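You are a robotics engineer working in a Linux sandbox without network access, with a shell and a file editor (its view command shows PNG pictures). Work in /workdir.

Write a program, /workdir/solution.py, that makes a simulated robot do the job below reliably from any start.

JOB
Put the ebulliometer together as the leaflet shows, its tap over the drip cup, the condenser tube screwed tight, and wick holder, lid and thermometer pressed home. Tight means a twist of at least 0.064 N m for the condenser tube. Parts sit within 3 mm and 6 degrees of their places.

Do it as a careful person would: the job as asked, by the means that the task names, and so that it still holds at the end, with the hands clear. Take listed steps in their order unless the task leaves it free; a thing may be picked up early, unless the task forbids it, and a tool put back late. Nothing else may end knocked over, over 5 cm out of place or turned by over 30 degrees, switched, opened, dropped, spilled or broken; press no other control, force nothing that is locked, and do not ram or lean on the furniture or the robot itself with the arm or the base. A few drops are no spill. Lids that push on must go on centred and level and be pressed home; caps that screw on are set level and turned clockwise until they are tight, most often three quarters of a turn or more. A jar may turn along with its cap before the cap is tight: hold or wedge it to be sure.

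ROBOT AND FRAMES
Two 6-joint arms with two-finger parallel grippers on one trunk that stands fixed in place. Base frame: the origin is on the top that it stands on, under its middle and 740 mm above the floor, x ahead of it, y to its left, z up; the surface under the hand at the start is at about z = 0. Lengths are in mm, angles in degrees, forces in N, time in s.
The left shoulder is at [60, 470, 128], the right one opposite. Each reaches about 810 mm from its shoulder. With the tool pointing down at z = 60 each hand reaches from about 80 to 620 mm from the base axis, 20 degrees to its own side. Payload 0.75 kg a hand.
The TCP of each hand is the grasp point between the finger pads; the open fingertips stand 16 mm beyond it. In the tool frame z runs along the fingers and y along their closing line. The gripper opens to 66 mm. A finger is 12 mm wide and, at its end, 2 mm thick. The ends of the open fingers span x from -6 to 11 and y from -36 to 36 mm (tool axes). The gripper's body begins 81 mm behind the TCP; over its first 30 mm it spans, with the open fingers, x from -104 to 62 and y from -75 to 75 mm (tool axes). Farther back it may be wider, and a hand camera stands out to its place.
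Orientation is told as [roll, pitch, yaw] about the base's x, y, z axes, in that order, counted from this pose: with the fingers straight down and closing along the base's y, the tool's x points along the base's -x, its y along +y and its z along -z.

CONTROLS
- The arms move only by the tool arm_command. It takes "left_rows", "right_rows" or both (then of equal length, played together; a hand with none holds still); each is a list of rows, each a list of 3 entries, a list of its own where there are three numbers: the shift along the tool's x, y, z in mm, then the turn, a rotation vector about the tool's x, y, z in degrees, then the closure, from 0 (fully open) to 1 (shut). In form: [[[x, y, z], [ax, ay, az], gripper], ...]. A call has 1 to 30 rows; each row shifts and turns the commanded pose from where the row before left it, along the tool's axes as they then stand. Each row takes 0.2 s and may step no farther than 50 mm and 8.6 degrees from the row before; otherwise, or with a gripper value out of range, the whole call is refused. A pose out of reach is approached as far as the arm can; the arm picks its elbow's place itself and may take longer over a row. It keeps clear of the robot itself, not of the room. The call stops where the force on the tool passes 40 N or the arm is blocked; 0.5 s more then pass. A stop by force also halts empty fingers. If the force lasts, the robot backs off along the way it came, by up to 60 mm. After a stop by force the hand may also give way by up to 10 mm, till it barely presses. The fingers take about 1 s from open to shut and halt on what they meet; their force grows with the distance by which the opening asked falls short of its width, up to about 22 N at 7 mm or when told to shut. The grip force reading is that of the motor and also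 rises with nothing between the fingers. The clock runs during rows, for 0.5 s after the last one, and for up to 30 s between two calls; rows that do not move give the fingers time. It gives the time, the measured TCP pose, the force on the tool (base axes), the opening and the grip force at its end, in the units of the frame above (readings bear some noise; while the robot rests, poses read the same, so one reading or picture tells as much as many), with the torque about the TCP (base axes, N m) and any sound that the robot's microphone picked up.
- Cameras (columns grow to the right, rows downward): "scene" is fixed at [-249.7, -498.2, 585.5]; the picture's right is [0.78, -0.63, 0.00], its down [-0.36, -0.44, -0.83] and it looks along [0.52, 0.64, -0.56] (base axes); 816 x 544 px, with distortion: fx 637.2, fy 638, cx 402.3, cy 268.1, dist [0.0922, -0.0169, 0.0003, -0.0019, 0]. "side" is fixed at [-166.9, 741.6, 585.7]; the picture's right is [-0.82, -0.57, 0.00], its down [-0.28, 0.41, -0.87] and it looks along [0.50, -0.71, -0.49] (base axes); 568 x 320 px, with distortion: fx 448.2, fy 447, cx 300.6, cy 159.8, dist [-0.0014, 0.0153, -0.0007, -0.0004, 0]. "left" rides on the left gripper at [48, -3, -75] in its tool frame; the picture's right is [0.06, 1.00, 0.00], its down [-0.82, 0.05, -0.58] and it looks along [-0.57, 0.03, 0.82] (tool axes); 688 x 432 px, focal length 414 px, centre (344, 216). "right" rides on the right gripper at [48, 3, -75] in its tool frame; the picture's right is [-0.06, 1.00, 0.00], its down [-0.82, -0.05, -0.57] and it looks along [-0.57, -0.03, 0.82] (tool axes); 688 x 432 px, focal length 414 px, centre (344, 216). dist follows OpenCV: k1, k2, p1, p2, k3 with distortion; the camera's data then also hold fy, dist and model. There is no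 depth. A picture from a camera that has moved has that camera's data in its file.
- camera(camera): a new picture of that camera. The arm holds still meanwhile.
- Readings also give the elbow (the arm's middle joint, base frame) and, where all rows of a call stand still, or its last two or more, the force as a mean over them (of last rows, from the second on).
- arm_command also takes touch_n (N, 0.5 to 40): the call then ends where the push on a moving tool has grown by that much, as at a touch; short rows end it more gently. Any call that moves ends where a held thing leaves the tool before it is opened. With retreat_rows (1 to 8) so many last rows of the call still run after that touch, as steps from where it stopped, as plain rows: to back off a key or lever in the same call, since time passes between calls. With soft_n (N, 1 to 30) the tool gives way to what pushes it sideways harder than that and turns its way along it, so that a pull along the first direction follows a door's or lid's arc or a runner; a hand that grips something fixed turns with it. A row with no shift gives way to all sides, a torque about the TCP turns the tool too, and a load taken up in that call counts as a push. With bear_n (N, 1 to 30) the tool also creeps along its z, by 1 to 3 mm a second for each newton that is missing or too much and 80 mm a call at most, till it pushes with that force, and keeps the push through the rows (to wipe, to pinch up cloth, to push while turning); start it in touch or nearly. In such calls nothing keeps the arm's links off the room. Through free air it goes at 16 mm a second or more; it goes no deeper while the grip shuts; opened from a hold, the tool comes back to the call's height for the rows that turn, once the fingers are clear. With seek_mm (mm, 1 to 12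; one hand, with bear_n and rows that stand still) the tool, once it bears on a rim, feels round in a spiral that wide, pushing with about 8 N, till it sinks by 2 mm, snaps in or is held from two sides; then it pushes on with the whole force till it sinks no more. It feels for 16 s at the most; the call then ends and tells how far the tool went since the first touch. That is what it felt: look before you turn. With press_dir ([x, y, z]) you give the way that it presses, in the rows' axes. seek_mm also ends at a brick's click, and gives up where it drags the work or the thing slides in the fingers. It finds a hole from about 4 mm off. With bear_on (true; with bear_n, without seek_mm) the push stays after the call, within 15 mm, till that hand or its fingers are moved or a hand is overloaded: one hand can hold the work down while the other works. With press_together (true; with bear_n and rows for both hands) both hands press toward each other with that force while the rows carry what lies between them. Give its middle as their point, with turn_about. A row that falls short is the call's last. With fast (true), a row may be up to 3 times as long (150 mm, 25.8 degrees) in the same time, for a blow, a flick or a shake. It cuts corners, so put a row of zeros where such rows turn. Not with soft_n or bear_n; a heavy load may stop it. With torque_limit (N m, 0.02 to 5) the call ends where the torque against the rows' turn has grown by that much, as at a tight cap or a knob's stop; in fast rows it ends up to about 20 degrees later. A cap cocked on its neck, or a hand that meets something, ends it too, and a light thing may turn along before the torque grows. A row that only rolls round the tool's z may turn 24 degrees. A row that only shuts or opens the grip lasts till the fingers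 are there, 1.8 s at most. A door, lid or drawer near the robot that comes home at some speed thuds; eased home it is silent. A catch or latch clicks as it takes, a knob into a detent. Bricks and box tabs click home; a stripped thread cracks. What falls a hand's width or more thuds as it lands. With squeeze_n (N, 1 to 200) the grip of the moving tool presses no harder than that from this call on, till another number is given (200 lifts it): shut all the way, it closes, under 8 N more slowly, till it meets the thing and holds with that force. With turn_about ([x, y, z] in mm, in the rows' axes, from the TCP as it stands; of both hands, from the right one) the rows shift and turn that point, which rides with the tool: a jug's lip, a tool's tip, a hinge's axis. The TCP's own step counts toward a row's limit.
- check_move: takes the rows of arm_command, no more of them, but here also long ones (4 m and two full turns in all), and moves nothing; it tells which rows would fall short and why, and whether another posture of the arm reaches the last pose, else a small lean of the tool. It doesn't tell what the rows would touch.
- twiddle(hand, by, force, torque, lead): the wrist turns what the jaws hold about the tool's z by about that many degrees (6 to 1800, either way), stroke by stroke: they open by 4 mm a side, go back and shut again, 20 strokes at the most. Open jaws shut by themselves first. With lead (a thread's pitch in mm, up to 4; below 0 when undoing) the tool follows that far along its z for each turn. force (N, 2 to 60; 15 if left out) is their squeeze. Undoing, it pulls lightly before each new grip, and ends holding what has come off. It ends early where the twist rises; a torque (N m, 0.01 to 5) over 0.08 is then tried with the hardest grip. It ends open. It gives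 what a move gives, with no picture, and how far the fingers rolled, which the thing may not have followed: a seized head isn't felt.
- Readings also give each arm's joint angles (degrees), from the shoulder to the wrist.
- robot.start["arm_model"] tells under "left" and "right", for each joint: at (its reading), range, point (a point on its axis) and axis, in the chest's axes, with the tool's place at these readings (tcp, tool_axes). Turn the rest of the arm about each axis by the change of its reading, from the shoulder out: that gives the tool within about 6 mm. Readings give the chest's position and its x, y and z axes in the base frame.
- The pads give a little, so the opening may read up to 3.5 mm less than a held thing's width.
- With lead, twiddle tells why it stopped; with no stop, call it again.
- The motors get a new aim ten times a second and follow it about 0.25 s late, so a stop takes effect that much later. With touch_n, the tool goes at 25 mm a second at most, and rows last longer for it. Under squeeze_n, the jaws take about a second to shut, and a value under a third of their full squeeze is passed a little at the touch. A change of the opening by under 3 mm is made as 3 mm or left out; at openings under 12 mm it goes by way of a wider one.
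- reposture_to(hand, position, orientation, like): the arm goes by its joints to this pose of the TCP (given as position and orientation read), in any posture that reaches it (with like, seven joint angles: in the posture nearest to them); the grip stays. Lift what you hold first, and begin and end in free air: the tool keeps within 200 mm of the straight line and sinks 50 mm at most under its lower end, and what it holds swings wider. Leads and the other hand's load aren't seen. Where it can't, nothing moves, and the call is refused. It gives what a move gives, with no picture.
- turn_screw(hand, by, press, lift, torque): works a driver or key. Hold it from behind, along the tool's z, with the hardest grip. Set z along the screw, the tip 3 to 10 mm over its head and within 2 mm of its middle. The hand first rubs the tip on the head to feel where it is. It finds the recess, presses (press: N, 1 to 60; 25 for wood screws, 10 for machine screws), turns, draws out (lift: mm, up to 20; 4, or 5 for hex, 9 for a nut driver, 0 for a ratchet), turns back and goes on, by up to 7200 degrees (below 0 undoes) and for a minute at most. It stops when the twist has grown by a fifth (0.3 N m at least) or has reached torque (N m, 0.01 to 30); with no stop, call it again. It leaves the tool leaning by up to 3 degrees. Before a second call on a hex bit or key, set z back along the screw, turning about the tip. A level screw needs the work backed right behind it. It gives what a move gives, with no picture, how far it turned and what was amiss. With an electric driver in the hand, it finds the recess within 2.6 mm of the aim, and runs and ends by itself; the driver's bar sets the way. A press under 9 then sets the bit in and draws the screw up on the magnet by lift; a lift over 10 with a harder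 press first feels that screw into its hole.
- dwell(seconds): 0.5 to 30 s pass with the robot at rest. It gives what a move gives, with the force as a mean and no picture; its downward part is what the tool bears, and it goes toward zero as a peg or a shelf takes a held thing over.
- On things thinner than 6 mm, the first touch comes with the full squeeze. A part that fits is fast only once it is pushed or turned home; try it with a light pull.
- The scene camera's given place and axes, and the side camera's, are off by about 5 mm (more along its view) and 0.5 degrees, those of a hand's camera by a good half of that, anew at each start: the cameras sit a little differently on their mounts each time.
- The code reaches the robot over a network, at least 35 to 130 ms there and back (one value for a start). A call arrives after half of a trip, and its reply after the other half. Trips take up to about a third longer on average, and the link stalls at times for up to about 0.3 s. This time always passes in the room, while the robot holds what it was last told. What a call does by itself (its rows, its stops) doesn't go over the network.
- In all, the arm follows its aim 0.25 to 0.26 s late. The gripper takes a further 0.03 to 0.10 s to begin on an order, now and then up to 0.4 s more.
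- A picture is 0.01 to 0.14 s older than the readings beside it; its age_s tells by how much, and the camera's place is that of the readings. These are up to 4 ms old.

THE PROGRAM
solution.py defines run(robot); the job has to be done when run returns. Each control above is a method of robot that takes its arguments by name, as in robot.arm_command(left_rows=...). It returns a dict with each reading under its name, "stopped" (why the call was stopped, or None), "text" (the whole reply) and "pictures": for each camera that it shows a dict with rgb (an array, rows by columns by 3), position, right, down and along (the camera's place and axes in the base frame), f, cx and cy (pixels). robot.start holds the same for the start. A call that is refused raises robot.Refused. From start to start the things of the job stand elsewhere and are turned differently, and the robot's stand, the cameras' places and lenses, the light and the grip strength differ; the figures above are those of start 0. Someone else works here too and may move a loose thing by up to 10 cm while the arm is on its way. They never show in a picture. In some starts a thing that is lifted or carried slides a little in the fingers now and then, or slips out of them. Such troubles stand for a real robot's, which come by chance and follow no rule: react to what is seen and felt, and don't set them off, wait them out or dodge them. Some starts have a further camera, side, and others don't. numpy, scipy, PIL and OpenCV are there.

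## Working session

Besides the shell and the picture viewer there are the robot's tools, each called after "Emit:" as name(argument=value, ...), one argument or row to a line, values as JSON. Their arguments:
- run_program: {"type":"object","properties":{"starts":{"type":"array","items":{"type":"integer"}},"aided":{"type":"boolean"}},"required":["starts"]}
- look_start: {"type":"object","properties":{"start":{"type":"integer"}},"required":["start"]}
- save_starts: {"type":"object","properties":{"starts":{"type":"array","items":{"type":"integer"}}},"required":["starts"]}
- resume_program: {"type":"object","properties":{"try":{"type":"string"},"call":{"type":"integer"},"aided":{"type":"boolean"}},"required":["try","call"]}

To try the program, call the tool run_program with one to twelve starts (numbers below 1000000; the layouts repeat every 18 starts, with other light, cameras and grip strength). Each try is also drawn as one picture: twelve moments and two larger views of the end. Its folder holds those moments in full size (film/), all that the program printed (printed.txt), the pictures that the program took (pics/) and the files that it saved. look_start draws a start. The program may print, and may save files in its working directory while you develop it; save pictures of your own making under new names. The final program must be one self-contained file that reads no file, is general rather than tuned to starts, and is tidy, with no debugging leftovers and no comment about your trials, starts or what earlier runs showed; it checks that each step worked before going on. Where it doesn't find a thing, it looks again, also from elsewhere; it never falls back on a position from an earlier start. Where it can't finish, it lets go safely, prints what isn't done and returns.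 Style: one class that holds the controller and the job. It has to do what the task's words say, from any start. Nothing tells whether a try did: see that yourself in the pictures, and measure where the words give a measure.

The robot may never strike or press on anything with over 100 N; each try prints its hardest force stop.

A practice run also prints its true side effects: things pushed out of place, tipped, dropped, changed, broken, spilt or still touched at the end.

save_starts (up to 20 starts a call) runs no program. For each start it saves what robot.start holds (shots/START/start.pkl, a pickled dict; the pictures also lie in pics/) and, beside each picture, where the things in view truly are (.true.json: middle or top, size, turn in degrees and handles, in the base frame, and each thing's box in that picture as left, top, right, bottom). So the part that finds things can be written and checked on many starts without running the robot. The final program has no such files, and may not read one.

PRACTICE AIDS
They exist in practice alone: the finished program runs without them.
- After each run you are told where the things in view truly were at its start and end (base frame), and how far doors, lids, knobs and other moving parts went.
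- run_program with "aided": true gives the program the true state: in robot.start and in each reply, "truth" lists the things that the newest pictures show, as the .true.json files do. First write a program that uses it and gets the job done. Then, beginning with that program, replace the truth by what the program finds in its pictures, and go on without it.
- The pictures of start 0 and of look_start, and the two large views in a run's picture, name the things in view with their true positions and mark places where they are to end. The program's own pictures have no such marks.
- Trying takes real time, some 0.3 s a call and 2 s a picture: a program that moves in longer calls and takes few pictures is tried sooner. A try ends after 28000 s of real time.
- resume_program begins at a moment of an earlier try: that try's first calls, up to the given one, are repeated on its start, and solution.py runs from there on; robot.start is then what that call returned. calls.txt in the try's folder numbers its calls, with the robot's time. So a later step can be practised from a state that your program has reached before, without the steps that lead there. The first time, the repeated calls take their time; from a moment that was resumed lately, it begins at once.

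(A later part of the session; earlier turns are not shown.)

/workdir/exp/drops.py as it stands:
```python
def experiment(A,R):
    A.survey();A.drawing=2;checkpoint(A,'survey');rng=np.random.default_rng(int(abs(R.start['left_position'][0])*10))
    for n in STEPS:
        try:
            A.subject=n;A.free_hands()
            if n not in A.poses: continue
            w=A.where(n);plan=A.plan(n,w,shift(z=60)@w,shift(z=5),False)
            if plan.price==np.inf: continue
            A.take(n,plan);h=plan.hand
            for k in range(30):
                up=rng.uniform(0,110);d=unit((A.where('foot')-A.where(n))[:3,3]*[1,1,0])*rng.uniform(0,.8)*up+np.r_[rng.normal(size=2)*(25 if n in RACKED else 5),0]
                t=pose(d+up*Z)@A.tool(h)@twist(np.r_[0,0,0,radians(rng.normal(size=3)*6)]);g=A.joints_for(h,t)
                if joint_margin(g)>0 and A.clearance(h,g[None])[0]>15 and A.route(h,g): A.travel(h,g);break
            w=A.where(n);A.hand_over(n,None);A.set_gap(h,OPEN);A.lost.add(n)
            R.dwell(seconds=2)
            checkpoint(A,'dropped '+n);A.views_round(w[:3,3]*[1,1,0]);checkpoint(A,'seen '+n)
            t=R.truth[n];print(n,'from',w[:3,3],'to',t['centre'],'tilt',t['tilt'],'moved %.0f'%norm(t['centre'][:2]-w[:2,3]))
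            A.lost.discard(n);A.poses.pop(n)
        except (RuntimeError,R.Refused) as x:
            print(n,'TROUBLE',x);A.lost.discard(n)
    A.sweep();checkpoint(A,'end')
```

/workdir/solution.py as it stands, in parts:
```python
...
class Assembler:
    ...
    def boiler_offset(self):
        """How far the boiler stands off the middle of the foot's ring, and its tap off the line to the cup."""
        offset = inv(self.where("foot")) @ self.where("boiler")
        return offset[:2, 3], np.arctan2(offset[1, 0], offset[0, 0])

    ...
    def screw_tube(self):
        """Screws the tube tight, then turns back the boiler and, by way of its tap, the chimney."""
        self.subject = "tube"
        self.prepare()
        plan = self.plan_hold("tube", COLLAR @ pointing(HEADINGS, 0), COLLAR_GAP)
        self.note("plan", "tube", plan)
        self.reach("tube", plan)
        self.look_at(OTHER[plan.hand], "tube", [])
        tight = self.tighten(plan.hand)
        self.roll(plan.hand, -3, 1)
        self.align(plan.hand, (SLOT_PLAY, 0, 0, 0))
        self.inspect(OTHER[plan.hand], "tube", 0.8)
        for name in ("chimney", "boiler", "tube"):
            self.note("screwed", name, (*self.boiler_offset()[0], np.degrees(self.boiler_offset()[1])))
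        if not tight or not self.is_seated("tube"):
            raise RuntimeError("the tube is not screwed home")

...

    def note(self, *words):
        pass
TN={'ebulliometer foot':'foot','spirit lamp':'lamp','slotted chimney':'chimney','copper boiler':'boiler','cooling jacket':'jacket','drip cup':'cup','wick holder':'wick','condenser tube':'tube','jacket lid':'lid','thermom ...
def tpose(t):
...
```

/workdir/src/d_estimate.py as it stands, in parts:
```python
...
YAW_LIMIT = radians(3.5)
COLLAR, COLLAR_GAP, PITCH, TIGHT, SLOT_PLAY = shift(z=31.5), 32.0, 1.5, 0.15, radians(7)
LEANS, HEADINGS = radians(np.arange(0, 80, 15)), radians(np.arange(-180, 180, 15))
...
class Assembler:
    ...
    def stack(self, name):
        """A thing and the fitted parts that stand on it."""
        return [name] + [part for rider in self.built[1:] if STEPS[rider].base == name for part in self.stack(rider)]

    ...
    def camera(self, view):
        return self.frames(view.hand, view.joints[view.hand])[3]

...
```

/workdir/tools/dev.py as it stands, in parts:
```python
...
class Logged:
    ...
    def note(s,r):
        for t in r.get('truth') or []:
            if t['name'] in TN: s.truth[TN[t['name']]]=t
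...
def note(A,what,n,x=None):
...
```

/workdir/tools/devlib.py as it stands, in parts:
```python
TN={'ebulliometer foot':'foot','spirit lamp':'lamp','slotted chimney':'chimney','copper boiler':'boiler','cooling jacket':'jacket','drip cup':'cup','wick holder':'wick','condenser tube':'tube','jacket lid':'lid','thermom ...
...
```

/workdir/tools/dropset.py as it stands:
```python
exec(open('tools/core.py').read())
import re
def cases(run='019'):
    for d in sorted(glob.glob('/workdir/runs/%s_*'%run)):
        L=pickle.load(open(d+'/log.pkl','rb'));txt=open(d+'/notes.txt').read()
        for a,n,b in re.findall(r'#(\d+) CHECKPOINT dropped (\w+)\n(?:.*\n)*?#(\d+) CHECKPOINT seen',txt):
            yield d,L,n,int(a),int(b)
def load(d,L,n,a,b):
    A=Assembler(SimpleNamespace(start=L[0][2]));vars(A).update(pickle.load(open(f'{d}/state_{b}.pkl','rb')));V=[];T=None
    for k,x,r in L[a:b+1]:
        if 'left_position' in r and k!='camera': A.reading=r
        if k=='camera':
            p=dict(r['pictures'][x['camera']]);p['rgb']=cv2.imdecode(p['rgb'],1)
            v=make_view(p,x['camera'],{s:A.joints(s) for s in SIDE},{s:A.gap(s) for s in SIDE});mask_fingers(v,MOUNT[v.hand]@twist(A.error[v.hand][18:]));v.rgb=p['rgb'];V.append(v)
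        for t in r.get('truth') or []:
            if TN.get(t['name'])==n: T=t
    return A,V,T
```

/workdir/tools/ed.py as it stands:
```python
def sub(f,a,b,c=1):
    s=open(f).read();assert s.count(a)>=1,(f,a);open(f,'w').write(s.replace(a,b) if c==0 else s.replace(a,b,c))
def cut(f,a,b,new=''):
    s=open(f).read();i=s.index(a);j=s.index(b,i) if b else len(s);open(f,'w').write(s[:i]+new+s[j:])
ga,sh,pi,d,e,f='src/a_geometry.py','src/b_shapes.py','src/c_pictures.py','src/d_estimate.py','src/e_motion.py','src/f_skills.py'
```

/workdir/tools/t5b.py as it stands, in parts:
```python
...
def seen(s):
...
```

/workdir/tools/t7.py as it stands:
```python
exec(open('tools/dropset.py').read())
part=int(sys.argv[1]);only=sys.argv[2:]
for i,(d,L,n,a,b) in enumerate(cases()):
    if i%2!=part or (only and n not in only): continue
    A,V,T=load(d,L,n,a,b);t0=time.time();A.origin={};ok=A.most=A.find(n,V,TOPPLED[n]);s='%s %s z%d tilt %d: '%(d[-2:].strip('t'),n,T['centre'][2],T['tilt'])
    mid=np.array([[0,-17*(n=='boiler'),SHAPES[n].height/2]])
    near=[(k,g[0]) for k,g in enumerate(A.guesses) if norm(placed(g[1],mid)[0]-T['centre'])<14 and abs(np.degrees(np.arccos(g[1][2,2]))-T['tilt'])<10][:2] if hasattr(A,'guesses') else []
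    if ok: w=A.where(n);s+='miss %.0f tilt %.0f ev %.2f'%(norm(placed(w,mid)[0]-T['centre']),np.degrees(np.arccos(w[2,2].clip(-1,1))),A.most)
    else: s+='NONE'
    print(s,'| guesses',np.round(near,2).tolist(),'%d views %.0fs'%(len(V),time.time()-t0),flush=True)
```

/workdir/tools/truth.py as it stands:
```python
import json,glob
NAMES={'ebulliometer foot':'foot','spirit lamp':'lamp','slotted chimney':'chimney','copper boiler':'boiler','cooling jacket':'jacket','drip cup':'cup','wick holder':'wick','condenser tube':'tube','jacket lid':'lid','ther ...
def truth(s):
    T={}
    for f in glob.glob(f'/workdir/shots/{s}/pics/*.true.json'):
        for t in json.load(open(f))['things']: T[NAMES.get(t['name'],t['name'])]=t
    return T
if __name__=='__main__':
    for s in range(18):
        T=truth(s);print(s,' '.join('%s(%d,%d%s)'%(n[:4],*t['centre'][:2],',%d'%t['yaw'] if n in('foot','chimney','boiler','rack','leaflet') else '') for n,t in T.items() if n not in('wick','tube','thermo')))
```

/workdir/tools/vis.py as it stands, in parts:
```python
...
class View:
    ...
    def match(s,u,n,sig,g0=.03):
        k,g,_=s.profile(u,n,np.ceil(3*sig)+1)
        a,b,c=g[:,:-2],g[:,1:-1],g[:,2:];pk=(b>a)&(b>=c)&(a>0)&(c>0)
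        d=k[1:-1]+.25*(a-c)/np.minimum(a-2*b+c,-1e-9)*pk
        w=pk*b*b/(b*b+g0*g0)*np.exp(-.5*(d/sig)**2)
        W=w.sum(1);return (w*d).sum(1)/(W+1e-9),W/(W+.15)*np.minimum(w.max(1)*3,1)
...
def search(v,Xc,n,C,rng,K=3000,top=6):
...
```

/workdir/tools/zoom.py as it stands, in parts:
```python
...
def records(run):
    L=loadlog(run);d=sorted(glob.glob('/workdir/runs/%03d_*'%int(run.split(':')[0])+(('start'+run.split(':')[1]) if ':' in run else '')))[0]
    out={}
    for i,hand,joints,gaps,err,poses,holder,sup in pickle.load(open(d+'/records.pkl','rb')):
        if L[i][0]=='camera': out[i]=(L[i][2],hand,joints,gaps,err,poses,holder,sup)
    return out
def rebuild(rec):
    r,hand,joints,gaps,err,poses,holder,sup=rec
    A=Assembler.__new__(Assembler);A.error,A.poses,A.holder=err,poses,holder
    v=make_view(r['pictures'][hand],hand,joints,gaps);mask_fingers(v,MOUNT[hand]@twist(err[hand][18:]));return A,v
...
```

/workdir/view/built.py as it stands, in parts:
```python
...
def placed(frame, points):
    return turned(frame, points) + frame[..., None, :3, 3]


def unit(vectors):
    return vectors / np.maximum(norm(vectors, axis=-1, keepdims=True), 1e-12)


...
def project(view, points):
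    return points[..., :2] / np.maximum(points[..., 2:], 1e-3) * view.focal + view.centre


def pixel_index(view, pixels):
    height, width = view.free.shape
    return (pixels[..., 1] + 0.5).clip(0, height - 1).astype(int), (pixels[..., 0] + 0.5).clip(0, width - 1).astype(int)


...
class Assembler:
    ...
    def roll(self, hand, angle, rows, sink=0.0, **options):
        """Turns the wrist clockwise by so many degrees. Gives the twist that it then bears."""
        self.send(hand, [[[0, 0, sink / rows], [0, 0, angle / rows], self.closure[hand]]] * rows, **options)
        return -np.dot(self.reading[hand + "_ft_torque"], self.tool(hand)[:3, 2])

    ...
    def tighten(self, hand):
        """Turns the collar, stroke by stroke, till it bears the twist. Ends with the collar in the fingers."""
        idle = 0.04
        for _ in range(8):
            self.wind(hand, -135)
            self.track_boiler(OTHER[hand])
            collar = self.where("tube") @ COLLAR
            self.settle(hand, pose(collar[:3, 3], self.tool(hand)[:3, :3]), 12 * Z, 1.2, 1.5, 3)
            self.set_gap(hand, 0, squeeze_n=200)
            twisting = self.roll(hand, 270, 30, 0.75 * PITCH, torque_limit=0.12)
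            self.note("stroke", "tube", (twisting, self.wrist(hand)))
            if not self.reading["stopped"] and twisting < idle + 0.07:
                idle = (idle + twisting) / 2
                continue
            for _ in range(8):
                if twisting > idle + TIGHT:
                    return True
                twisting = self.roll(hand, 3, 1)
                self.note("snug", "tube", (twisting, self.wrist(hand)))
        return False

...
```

```bash
cd /workdir && for s in 67 68 75; do echo == $s; grep -E "plan |TROUBLE|refind|STOP" runs/022_start$s/notes.txt | grep -B2 -A5 "held thing left" | cut -c1-170 | grep -v TROUBLE..the..*arm; done; export OMP_NUM_THREADS=1; (timeout 560 python3 tools/t7.py 0 lamp jacket tube thermometer > view/o1.txt & timeout 560 python3 tools/t7.py 1 lamp jacket tube thermometer > view/o2.txt; wait); sort -k2,2 view/o1.txt view/o2.txt | sed 's/| guesses \[\]//'
```

```text
== 67
#82 330s refind lamp w[  1.4 156.9 -14.7] a[0. 0. 0.] sd 0.70 T[  0.1 156.2 -14.7] tilt 0 yaw 138 1.55
#82 330s plan lamp left lean -30 price 1.5 way [  0.   0. -55.]
#93 STOP stopped in row 2 (left hand): the held thing left the tool; the commanded pose is now the measured one HEARD None
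#109 377s refind lamp w[148.3  18.   10.6] a[22.6 43.8  0. ] sd 1.25 T[157.1  29.2 -24.7] tilt 120 yaw 165 0.4
#122 410s refind lamp w[147.9  18.1  10.4] a[22.5 43.9  0. ] sd 0.96 T[157.1  29.2 -24.7] tilt 120 yaw 165 1.36
#122 422s plan lamp right lean -120 price 9.6 way [  0.   0. -55.]
#153 458s plan lamp left lean 45 price 3.3 way [  0.   0. -55.]
#201 572s plan cup left lean -30 price 2.5 way [  0.   0. -55.]
--
#297 727s plan chimney left lean -30 price 6.2 way [  0.   0. -55.]
#338 790s plan boiler left lean -45 price 6.7 way [  0.   0. -55.]
#351 STOP stopped in row 2 (left hand): the held thing left the tool; the commanded pose is now the measured one HEARD None
#368 880s refind boiler w[231.5  67.8 -43.6] a[ 32.6 -47.1 124.8] sd 1.56 T[247.3   7.8 -78.1] tilt 90 yaw 125 1.16
#368 880s plan boiler right lean 60 price 6.4 way [  0.   0. -55.]
#415 965s plan tube right lean -45 price 1.7 way [  0.   0. -55.]
#465 1047s plan tube right lean -0 price 15.3 way [ 48.   0. -22.]
#507 STOP stopped in row 3 (right hand): the torque grew by the amount asked; the commanded pose is now the measured one HEARD None
== 68
#52 244s plan lamp right lean -15 price 0.9 way [  0.   0. -55.]
#63 STOP stopped in row 2 (right hand): the held thing left the tool; the commanded pose is now the measured one HEARD None
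#80 299s refind lamp w[-199.5  115.   -14.7] a[ 0. -0.  0.] sd 0.90 T[-200.3  114.   -14.7] tilt 0 yaw 25 1.13
#80 299s plan lamp right lean -45 price 1.7 way [  0.   0. -55.]
#106 341s TROUBLE  the lamp or its seat does not show
#138 384s refind foot 1.9982117911223876
#138 384s plan lamp right lean -30 price 1.2 way [  0.   0. -55.]
== 75
#243 629s plan chimney left lean -30 price 5.7 way [  0.   0. -55.]
#273 674s plan chimney right lean -15 price 5.8 way [  0.   0. -55.]
#285 STOP stopped in row 2 (right hand): the held thing left the tool; the commanded pose is now the measured one HEARD None
#302 773s refind chimney w[238.8 193.5 -15. ] a[  0.   0. -92.] sd 1.48 T[241.3 189.9 -15. ] tilt 0 yaw -92 1.66
#302 774s plan chimney right lean -15 price 5.8 way [  0.   0. -55.]
#342 838s plan boiler right lean -45 price 11.4 way [  0.   0. -55.]
#391 909s plan tube right lean -30 price 2.9 way [  0.   0. -55.]
#439 979s plan tube right lean -0 price 15.5 way [ 48.   0. -22.]
0 jacket z33 tilt 90: miss 8 tilt 90 ev 0.77  4 views 3s
1 jacket z18 tilt 90: miss 7 tilt 90 ev 0.87  4 views 3s
10 jacket z18 tilt 90: miss 6 tilt 90 ev 0.96  4 views 2s
13 jacket z18 tilt 90: miss 7 tilt 91 ev 0.63  2 views 1s
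2 jacket z18 tilt 90: miss 8 tilt 90 ev 1.03  4 views 2s
5 jacket z18 tilt 90: NONE  4 views 3s
7 jacket z31 tilt 0: miss 2 tilt 0 ev 1.14  4 views 3s
8 jacket z31 tilt 0: miss 6 tilt 0 ev 1.38  4 views 2s
0 lamp z17 tilt 0: miss 5 tilt 0 ev 1.61  4 views 3s
1 lamp z17 tilt 0: miss 7 tilt 0 ev 1.02  4 views 2s
10 lamp z17 tilt 0: miss 7 tilt 0 ev 1.38  4 views 3s
2 lamp z-721 tilt 90: NONE  4 views 2s
5 lamp z16 tilt 122: miss 1 tilt 123 ev 0.50  4 views 2s
7 lamp z16 tilt 122: miss 3 tilt 122 ev 0.84  4 views 2s
8 lamp z19 tilt 90: miss 6 tilt 89 ev 0.74  4 views 3s
0 thermometer z23 tilt 77: miss 3 tilt 75 ev 0.70  2 views 6s
1 thermometer z6 tilt 92: NONE  0 views 0s
10 thermometer z6 tilt 92: miss 145 tilt 91 ev 0.74  2 views 3s
13 thermometer z6 tilt 92: miss 7 tilt 91 ev 0.72  2 views 5s
2 thermometer z39 tilt 93: miss 8 tilt 92 ev 0.69  2 views 4s
5 thermometer z6 tilt 92: miss 2 tilt 91 ev 1.45  4 views 6s
7 thermometer z21 tilt 101: NONE  0 views 0s
8 thermometer z6 tilt 92: miss 4 tilt 92 ev 0.73  2 views 4s
0 tube z10 tilt 95: miss 4 tilt 96 ev 0.42  2 views 2s
1 tube z10 tilt 95: miss 7 tilt 95 ev 0.66  4 views 5s
10 tube z86 tilt 0: NONE  4 views 4s
13 tube z10 tilt 95: miss 8 tilt 95 ev 1.23  4 views 5s
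2 tube z10 tilt 95: miss 7 tilt 95 ev 0.65  4 views 5s
5 tube z31 tilt 59: miss 1 tilt 59 ev 0.96  4 views 5s
7 tube z57 tilt 73: NONE  0 views 0s
8 tube z10 tilt 95: miss 4 tilt 95 ev 0.70  4 views 5s
```

```bash
cd /workdir && cat > tools/tight.py <<'EOF'
# relative yaw tube-boiler from the last stroke on
import sys,pickle,glob,re
exec(open('tools/core.py').read())
for d in sorted(sum((glob.glob('runs/%03d_*'%int(a)) for a in sys.argv[1:]),[])):
    N=open(d+'/notes.txt').read().split('\n');sn=[l for l in N if ' snug ' in l or ' stroke ' in l]
    if not sn: continue
    L=pickle.load(open(d+'/log.pkl','rb'));k=int(sn[-1].split()[0][1:]);rel=[]
    for i,(kk,x,r) in enumerate(L):
        T={TN[t['name']]:t for t in r.get('truth') or [] if t['name'] in TN}
        if i>=k-3 and 'tube' in T and 'boiler' in T:
            v=round((T['tube']['yaw']-T['boiler']['yaw']+180)%360-180)
            if not rel or rel[-1][1]!=v: rel.append((i-k,v))
    print(d[5:],' '.join(l.split()[2][:2]+re.findall(r'\[(-?[\d.]+), ',l)[-1] for l in sn),'|',' '.join('%d:%d'%x for x in rel[:9]),'end',rel[-1][1])
EOF
python3 tools/tight.py 21 22
```

```text
021_start51 st0.04 st0.01 st-0.02 st0.06 st-0.02 sn0.1 sn0.26 | -3:-45 -2:-59 -1:-60 3:-59 5:-60 7:-59 9:-60 64:-59 end -59
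021_start52 st0.05 st0.04 st0.04 st0.07 st-0.06 sn0.21 | -3:-26 -1:-45 1:-44 5:-45 59:-44 61:-45 168:-44 end -44
021_start53 st0.01 st0.04 st-0.0 st0.15 sn0.18 | -3:109 -1:-159 0:-162 end -162
021_start54 st0.04 st0.03 st0.03 st0.07 st-0.03 sn0.21 | -3:-146 -1:-164 0:-165 3:-164 5:-165 61:-164 63:-165 114:-164 end -164
021_start55 st0.01 st0.04 st0.01 st0.12 sn0.11 sn0.11 sn0.13 sn0.12 sn0.4 | -3:94 -2:92 -1:89 0:88 63:89 118:88 166:89 end 89
021_start56 st0.04 st0.0 st0.09 st0.08 st-0.06 sn0.19 sn0.31 | -3:-15 -2:-31 -1:-30 0:-31 1:-30 200:-31 204:-30 end -30
021_start57 st0.04 st0.04 st0.04 st0.09 st-0.04 sn0.18 sn0.34 | -3:93 -2:75 -1:74 0:75 1:74 2:75 7:74 59:75 end 75
021_start58 st0.02 st0.01 st0.03 st0.09 st-0.02 sn0.12 sn0.27 | -3:-93 -2:-105 -1:-104 0:-105 1:-104 3:-105 5:-104 7:-105 12:-104 end -104
021_start59 st0.04 st0.03 st0.04 st0.11 sn0.12 sn0.11 sn0.14 sn0.15 sn0.14 sn0.16 sn0.21 | -3:23 -2:20 -1:17 0:14 3:15 164:14 end 14
021_start60 st0.05 st0.01 st0.06 st0.09 st-0.06 sn0.16 sn0.06 sn0.14 sn0.19 sn0.31 | -3:90 -1:91 0:90 65:91 119:90 121:91 122:90 end 90
021_start61 st0.04 st0.03 st0.04 st0.05 st-0.02 sn0.19 sn0.39 | -3:49 -2:28 -1:27 0:28 1:27 3:28 62:27 111:28 172:27 end 28
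021_start62 st0.02 st0.03 st0.02 st0.09 st-0.02 sn0.22 | -3:-147 -1:-164 end -164
022_start62 st0.03 st0.03 st-0.01 st0.05 st0.05 sn0.19 | -3:-145 -2:-146 -1:-164 0:-165 1:-164 5:-165 12:-164 231:-165 233:-164 end -164
022_start63 st-0.03 st0.02 st0.02 st0.11 sn0.11 sn0.09 sn0.1 sn0.15 sn0.12 sn0.15 sn0.28 | -3:113 -2:110 -1:107 0:108 3:107 5:108 7:107 9:108 83:107 end 108
022_start64 st0.07 st0.02 st-0.01 st0.07 st-0.04 sn0.24 | -3:139 -1:121 end 121
022_start65 st0.02 st0.05 st0.06 st0.02 st-0.09 sn0.23 | -3:130 -1:106 186:107 215:106 end 106
022_start67 st0.03 st0.07 st0.04 st0.08 st-0.06 sn0.05 sn0.12 sn0.23 | -3:-15 304:-14 305:-15 end -15
022_start68 st-0.01 st0.04 st-0.0 st0.07 st-0.06 sn0.1 sn0.38 | -3:-148 -2:-167 -1:-168 5:-167 6:-168 53:-167 62:-168 158:-167 183:-168 end -167
022_start69 st0.02 st0.01 st0.05 st0.07 st-0.09 sn0.2 sn0.32 | -3:-44 -2:-60 255:-59 256:-60 end -60
022_start70 st0.02 st0.0 st0.02 st0.1 sn0.06 sn0.1 sn0.09 sn0.15 sn0.15 sn0.14 sn0.21 | -3:-38 -2:-41 -1:-43 0:-46 1:-45 7:-46 9:-45 11:-46 122:-45 end -45
022_start75 st-0.04 st-0.01 st0.0 st0.08 sn0.07 sn0.1 sn0.17 | -3:90 -2:86 -1:84 0:81 3:82 5:81 7:82 116:81 186:82 end 82
022_start76 st0.01 st0.01 st0.01 st0.08 st-0.03 sn0.11 sn0.3 | -3:-103 -2:-120 63:-121 64:-120 214:-121 end -121
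022_start77 st0.04 st0.03 st0.06 st0.09 st-0.04 sn0.13 sn0.39 | -3:35 -2:15 181:16 204:15 end 15
```

```bash
cd /workdir && python3 - <<'EOF'
exec(open('tools/ed.py').read())
sub(d,'32.0, 1.5, 0.15, radians(7)','32.0, 1.5, 0.18, radians(7)')
sub(f,'''            for _ in range(8):
                if twisting > idle + TIGHT:''','''            for _ in range(10):
                if twisting > idle + TIGHT:''')
sub(f,'twisting = self.roll(hand, 3, 1)','twisting = self.roll(hand, 2.5, 1)')
EOF
ls view | head -60; ls runs | head -8
```

```text
a.png
b.png
ba.pkl
ba2.pkl
built.py
c.png
layouts.txt
o1.txt
o2.txt
scenes0.png
scenes1.png
scenes2.png
set_boiler.pkl
set_chimney.pkl
set_cup.pkl
set_foot.pkl
set_jacket.pkl
set_lamp.pkl
set_leaflet.pkl
set_lid.pkl
set_rack.pkl
set_thermometer.pkl
set_tube.pkl
set_wick.pkl
src_ctx3
src_ctx4
src_ctx5
stuck21.pkl
t9_a.pkl
t9_b.pkl
yaw.pkl
002_start0
003_start0
004_start0
004_start5
005_start10
005_start16
006_start10
007_start4
```

```bash
cd /workdir && export OMP_NUM_THREADS=1 && cat > tools/leaf.py <<'EOF'
exec(open('tools/core.py').read())
# rectified leaflet from the closest pictures of a run
import sys
sys.argv=['x'];exec(open('tools/zoom.py').read().split("if __name__")[0].split('\n',2)[2])
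W,H=1470,1064;acc=np.zeros((H,W,3));wt=np.zeros((H,W))+1e-30
u,v=np.meshgrid(np.linspace(-210,210,W),np.linspace(1,0,H));P=np.stack([u,-95.5+153*v,263*v],-1).reshape(-1,3)
for run in ['21:58','21:54']:
  R=records(run)
  for i in R:
    A,vw=rebuild(R[i])
    if R[i][7].get('leaflet',0)<0.8: continue
    F=inv(A.camera(vw))@A.poses['leaflet'];p=placed(F,P);q=project(vw,p);n=F[:3,:3]@[0,-.866,.5]
    ok=(p[:,2]>50)&vw.free[pixel_index(vw,q)];w=ok*(np.abs(unit(p)@n)**.5*300/norm(p,axis=1))**14
    im=cv2.remap(R[i][0]['pictures'][vw.hand]['rgb'],q.reshape(H,W,2).astype(np.float32),None,cv2.INTER_CUBIC);acc+=im*w.reshape(H,W,1);wt+=w.reshape(H,W)
cv2.imwrite('view/a.png',(255*(acc/wt[...,None]/255)**.7).clip(0,255).astype(np.uint8)[...,::-1])
EOF
python3 tools/leaf.py
```

```text
(no output)
```

View /workdir/view/a.png

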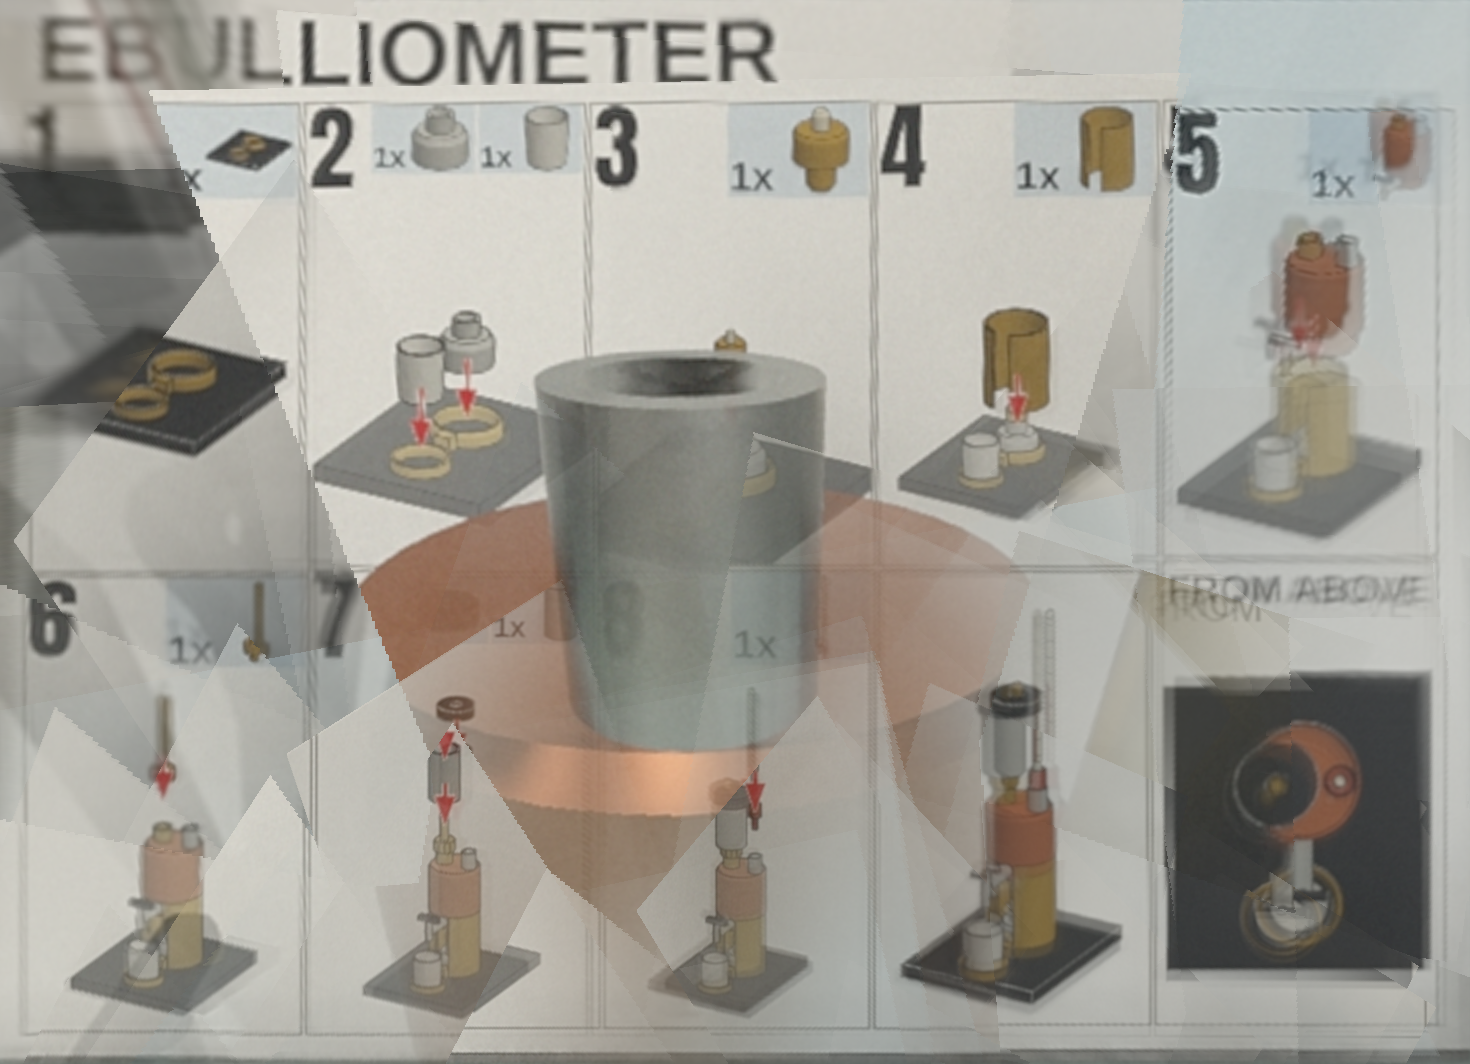

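```bash
cd /workdir && ls runs/022_start77 | grep -v state_; cat > build.sh <<'EOF'
#!/bin/bash
# build.sh [experiment file]
cd /workdir
if [ -n "$1" ]; then cat src/[a-y]_*.py tools/devlib.py tools/dev.py "$1" > solution.py; else
python3 - <<'PY'
import glob,re
s=''.join(open(f).read() for f in sorted(glob.glob('src/[a-z]_*.py')))
s=s.replace('    def note(self, *words):\n        pass\n','')
s=re.sub(r'\n *self\.note\(.*','',s)
s=re.sub(r'\n{4,}','\n\n\n',s)
open('solution.py','w').write(s.rstrip()+'\n')
PY
fi
python3 -m py_compile solution.py
EOF
python3 - <<'EOF'
exec(open('tools/ed.py').read())
sub(f,'''        for name in ("chimney", "boiler", "tube"):
            self.note("screwed", name, (*self.boiler_offset()[0], np.degrees(self.boiler_offset()[1])))
''','''        self.note("screwed", "chimney", (*self.boiler_offset()[0], np.degrees(self.boiler_offset()[1])))
''')
EOF
./build.sh; wc solution.py; awk 'length>120 {print FILENAME":"FNR": "$0}' src/*.py | grep -v "self.note"; python3 -m pyflakes solution.py 2>&1 | head
```

```text
calls.txt
film
film.png
log.pkl
notes.txt
pics
printed.txt
records.pkl
solution.py
 1663 10387 87459 solution.py
src/b_shapes.py:55:     return SimpleNamespace(edges=edges, samples=samples, pipes=pipes, blocks=blocks, balls=np.array(balls), round=round_,
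src/b_shapes.py:101:         [ring(29.4, 69.7), ring(27.45, 72.8), ring(29.4, 17.6), ring(21.7, -0.3), wall(29.3, 18, 69.3), wall(24.8, 5, 15),
src/b_shapes.py:110:         [ring(11, 26.5), ring(11.35, 12.8), ring(5, 102.3), ring(3.4, 104.5), ring(5, 26.6), ring(4.9, 2.5), ring(3.6, 0.7),
src/b_shapes.py:112:         [pipe(3.6, 0.7, 2.5), pipe(4.9, 2.5, 12.8), pipe(11.3, 12.8, 25.5), pipe(11, 25.5, 26.5), pipe(4.9, 26.5, 102.3)]),
src/c_pictures.py:30:         edge_pixels=np.c_[columns, rows], edge_normals=normal, free=np.pad(np.ones(np.subtract(edges.shape, 8), bool), 4),
src/c_pictures.py:159:     yaw = np.arctan2(dy, dx) - np.arctan2(directions[samples, 1], directions[samples, 0]) + np.pi * rng.integers(2, size=count)
src/d_estimate.py:15: PLAY = {"foot": (0.8, 0.4), "lamp": (0.5, 0), "cup": (0.5, 0), "chimney": (0.4, 1), "boiler": (0.4, 1.5), "jacket": (0.3, 0)}
src/d_estimate.py:157:         view = make_view(picture, hand, {side: self.joints(side) for side in SIDE}, {side: self.gap(side) for side in SIDE})
src/d_estimate.py:172:         fit = self.best_fit(view, frame, lambda _: (samples[:, :3], samples[:, 3:6]), slopes @ self.cov @ slopes.T + floor)
src/d_estimate.py:254:         fit = self.best_fit(view, frame, lambda at: self.visible_edges(view, name, at), slopes @ self.cov @ slopes.T + floor)
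src/d_estimate.py:294:         names = sorted(self.poses, key=lambda name: (name == self.subject, np.trace(self.cov[SLOTS[name], SLOTS[name]])))
src/d_estimate.py:326:             doubt = spread(15, 0.05, 0.05, 0 if SHAPES[name].round else 6) if frame[2, 2] > 0.9 else spread(8, 1, 2.5, 6)
src/e_motion.py:30:         obstacles = np.vstack([FIXED_BALLS, arm_balls(self.frames(other, other_joints), self.gap(other)) + [0, 0, 0, 15]])
src/e_motion.py:31:         squares = (centres * centres).sum(-1)[..., None] - 2 * centres @ obstacles[:, :3].T + (obstacles[:, :3] ** 2).sum(1)
src/e_motion.py:57:         count = int(20 * max(norm(steps[:, :3], axis=1).max() / pace, norm(steps[:, 3:], axis=1).max() / radians(8))) + 1
src/e_motion.py:58:         shares = np.linspace(0, 1, count + 1) if count < 3 else np.r_[0, np.linspace(0.4, count - 0.4, count + 1) / count, 1]
src/e_motion.py:81:             if norm(miss[:2]) < across and abs(miss[2]) < up and norm(untwist(inv(tool) @ self.tool(hand))[3:]) < radians(0.6):
src/e_motion.py:184:                 index = np.argmax(np.min([norm(places - eye, axis=1) for eye in eyes or [point]], 0) + 0.5 * places[:, 2])
src/e_motion.py:212:         offsets = {rider: inv(last) @ self.poses.pop(rider) for rider in riders if rider in self.poses and last is not None}
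src/e_motion.py:226:             for heading, reach, twirl, lean in SWEEP + scatter * self.rng.uniform((-10, -40, -30, 0), (10, 10, 30, 25), SWEEP.shape):
src/e_motion.py:230:                 if hand not in self.holder.values() and joint_margin(goal) > 0 and self.clearance(hand, goal[None])[0] > 30:
src/f_skills.py:71:             prices += 8 * ((norm(tools[..., :3, 3] - blind[:3, 3], axis=-1) < 20) & (tools[..., :3, 2] @ blind[:3, 2] > 0.8))
src/f_skills.py:79:         lowest = placed(start @ holds, np.array([(x, y * gap / 2, 16) for x in (-2, 8) for y in (-1, 1)]))[..., 2].min(-1)
src/f_skills.py:84:             leaving = self.access(hand, goal @ holds, gap, [name])[0] + self.effort(hand, goal @ arrival @ holds, gap, [name])
src/f_skills.py:133:             self.step_to(hand, self.joints_for(hand, self.where(name) @ plan.grip @ pose(share * plan.way)), pace=15, rest=0)
src/f_skills.py:244:             self.play(hand, np.linspace(joints, level + self.tool_slopes(hand) @ (felt - wanted) / JOINT_STIFFNESS, 3), rest=1)
src/f_skills.py:495:         print("Not done: " + ", ".join(entry[0] for entry in to_do) + "." if to_do else "The ebulliometer is assembled.")
python3.13: No module named pyflakes
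```

```bash
cd /workdir && cat tools/moves.py; export OMP_NUM_THREADS=1; cat > tools/moves2.py <<'EOF'
import sys,pickle,glob,re
exec(open('tools/core.py').read())
for d in sorted(sum((glob.glob('runs/%03d_*'%int(a)) for a in sys.argv[1:]),[])):
    N=open(d+'/notes.txt').read().split('\n');L=pickle.load(open(d+'/log.pkl','rb'));T={};seen={}
    plan={}
    for l in N:
        m=re.match(r'#(\d+) \d+s plan (\w+)',l)
        if m: plan.setdefault(m[2],int(m[1]))
    for i,(k,x,r) in enumerate(L):
        for t in r.get('truth') or []:
            n=TN.get(t['name'])
            if not n: continue
            if n in T and n not in T.get('done',()) and norm(np.subtract(t['centre'],T[n]['centre']))>8 and abs(t['centre'][2]-T[n]['centre'][2])<1.5 and (n not in plan or i<plan[n]+22):
                print(d[5:],n,'moved %.0f'%norm(np.subtract(t['centre'],T[n]['centre'])),'turn %.0f'%(t['yaw']-T[n]['yaw']),'between',seen[n],i,'planned at',plan.get(n))
            T[n]=t;seen[n]=i
EOF
python3 tools/moves2.py 17 18 21 22
```

```text
# moves.py run... : jumps of things that no hand holds, and low supports of things that stood still
import sys,pickle,glob,numpy as np
exec(open('tools/devlib.py').read().split('\n')[0])
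for d in sorted(sum((glob.glob('runs/%03d_*'%int(a)) for a in sys.argv[1:]),[])):
    L=pickle.load(open(d+'/log.pkl','rb'));last={};moved=set();out=[]
    for i,(k,x,r) in enumerate(L):
        for t in r.get('truth') or []:
            n=TN.get(t['name']);c=np.array(t['centre'])
            if n in last and n not in moved and np.linalg.norm(c-last[n][1])>12:
                moved.add(n)
                if abs(c[2]-last[n][1][2])<2 and 'left_position' in r:
                    out.append('%s #%d-%d by %s hand %s'%(n,last[n][0],i,(c-last[n][1])[:2],np.round(min((np.array(r[h+'_position'])-last[n][1] for h in('left','right')),key=np.linalg.norm))))
            last[n]=(i,c)
    if out: print(d[5:],'; '.join(out))
017_start0 lid moved 95 turn 3 between 473 474 planned at 472
017_start14 chimney moved 18 turn 57 between 210 211 planned at 201
017_start14 chimney moved 23 turn 268 between 213 214 planned at 201
017_start6 cup moved 80 turn 0 between 103 104 planned at 102
018_start16 boiler moved 67 turn 3 between 248 249 planned at 247
018_start24 tube moved 71 turn 1 between 311 312 planned at 299
021_start51 chimney moved 89 turn 0 between 215 216 planned at 214
021_start51 thermometer moved 35 turn 0 between 562 563 planned at 545
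021_start52 lamp moved 62 turn -5 between 53 54 planned at 52
021_start52 lamp moved 13 turn 0 between 54 55 planned at 52
021_start56 cup moved 29 turn 2 between 102 103 planned at 100
021_start56 cup moved 19 turn 2 between 103 104 planned at 100
021_start56 cup moved 11 turn 1 between 104 105 planned at 100
021_start57 thermometer moved 32 turn 1 between 548 549 planned at 532
021_start58 lid moved 387 turn 44 between 557 558 planned at 540
021_start60 tube moved 71 turn 1 between 306 307 planned at 292
021_start62 lid moved 57 turn 2 between 456 457 planned at 452
021_start62 lid moved 38 turn 0 between 457 458 planned at 452
022_start62 lamp moved 45 turn 3 between 55 56 planned at 52
022_start62 lamp moved 15 turn 0 between 56 57 planned at 52
022_start63 jacket moved 67 turn -4 between 178 179 planned at 488
022_start68 foot moved 39 turn 0 between 96 97 planned at None
022_start68 foot moved 45 turn 1 between 98 99 planned at None
022_start69 cup moved 56 turn -1 between 102 103 planned at 100
022_start75 thermometer moved 30 turn 1 between 616 617 planned at 600
```

```bash
cd /workdir && cat > tools/low.py <<'EOF'
import sys,glob,re,collections
tot=0
for f in sorted(sum((glob.glob('runs/%03d_*/notes.txt'%int(a)) for a in sys.argv[1:]),[])):
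    out=collections.defaultdict(list);subject='';built=[]
    for l in open(f):
        m=re.search(r' plan (\w+)',l)
        if m: subject=m[1][:4]
        if 'CHECKPOINT [' in l: built=[x[:4] for x in re.findall(r"'(\w+)'",l)]
        if ' view ' in l:
            for n,s,c in re.findall(r'(\w+) (\d\.\d\d)/(\d+)',l):
                tot+=1
                if n!=subject and float(s)<0.25 and int(c)>=40: out[n+('*' if n in built else '')].append('%s:%s/%s'%(l.split()[0],s,c))
    if out: print(f[5:-10],'; '.join(n+' '+' '.join(v[:5])+(' +%d'%(len(v)-5) if len(v)>5 else '') for n,v in out.items()))
print(tot)
EOF
python3 tools/low.py 17 18 21 22
```

```text
017_start0 lid #163:0.16/44
017_start10 lamp* #224:0.08/132 #226:0.12/150 #228:0.24/149 #231:0.22/139 #234:0.16/134 +31; ther #293:0.22/49
017_start12 jack #169:0.23/96; ther #496:0.02/47 #498:0.02/47
017_start13 jack #208:0.22/57; lamp* #227:0.23/169 #229:0.07/151 #231:0.12/148 #233:0.13/147 #236:0.12/134 +90
017_start5 boil* #554:0.04/232 #556:0.07/226 #558:0.02/190 #560:0.04/228 #574:0.04/240 +3; jack* #554:0.00/44 #556:0.00/45 #558:0.03/46 #560:0.05/47 #574:0.00/44 +3; lid* #554:0.08/81 #556:0.08/82 #558:0.02/78 #560:0.11/79 #574:0.08/80 +3; chim* #556:0.17/127 #560:0.08/68 #574:0.22/105 #576:0.20/108 #580:0.10/87; tube* #558:0.00/41 #560:0.00/43 #578:0.00/41 #580:0.00/43
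017_start6 jack #177:0.18/44; lamp* #225:0.04/120 #227:0.10/154 #229:0.24/152 #232:0.14/143 #235:0.18/135 +95
018_start15 wick #77:0.06/72
018_start16 ther #528:0.01/42
018_start17 boil #74:0.08/154 #103:0.16/98 #121:0.11/111 #123:0.06/118 #231:0.14/278 +2
018_start23 tube* #558:0.16/52; jack* #558:0.12/48
018_start31 wick* #288:0.21/43
018_start32 tube #73:0.18/47
021_start51 wick #94:0.21/59
021_start52 lamp* #270:0.05/118 #272:0.12/155 #274:0.13/155 #277:0.09/143 #279:0.10/135 +2; ther #635:0.20/57 #638:0.12/45
021_start54 lid #162:0.15/47
022_start63 jack #225:0.00/40 #246:0.00/41 #273:0.00/59 #290:0.00/58 #296:0.00/59 +4
022_start65 boil #68:0.20/71
022_start68 foot* #98:0.05/212 #101:0.02/267 #103:0.03/269 #105:0.00/268 #106:0.00/270; boil #220:0.21/74; lamp* #786:0.24/40 #790:0.16/40
022_start69 ther #652:0.05/44
022_start70 ther #520:0.22/51 #523:0.12/43
022_start76 lamp* #459:0.24/40 #625:0.24/45 #636:0.21/46 #639:0.21/47 #669:0.24/40
34692
```

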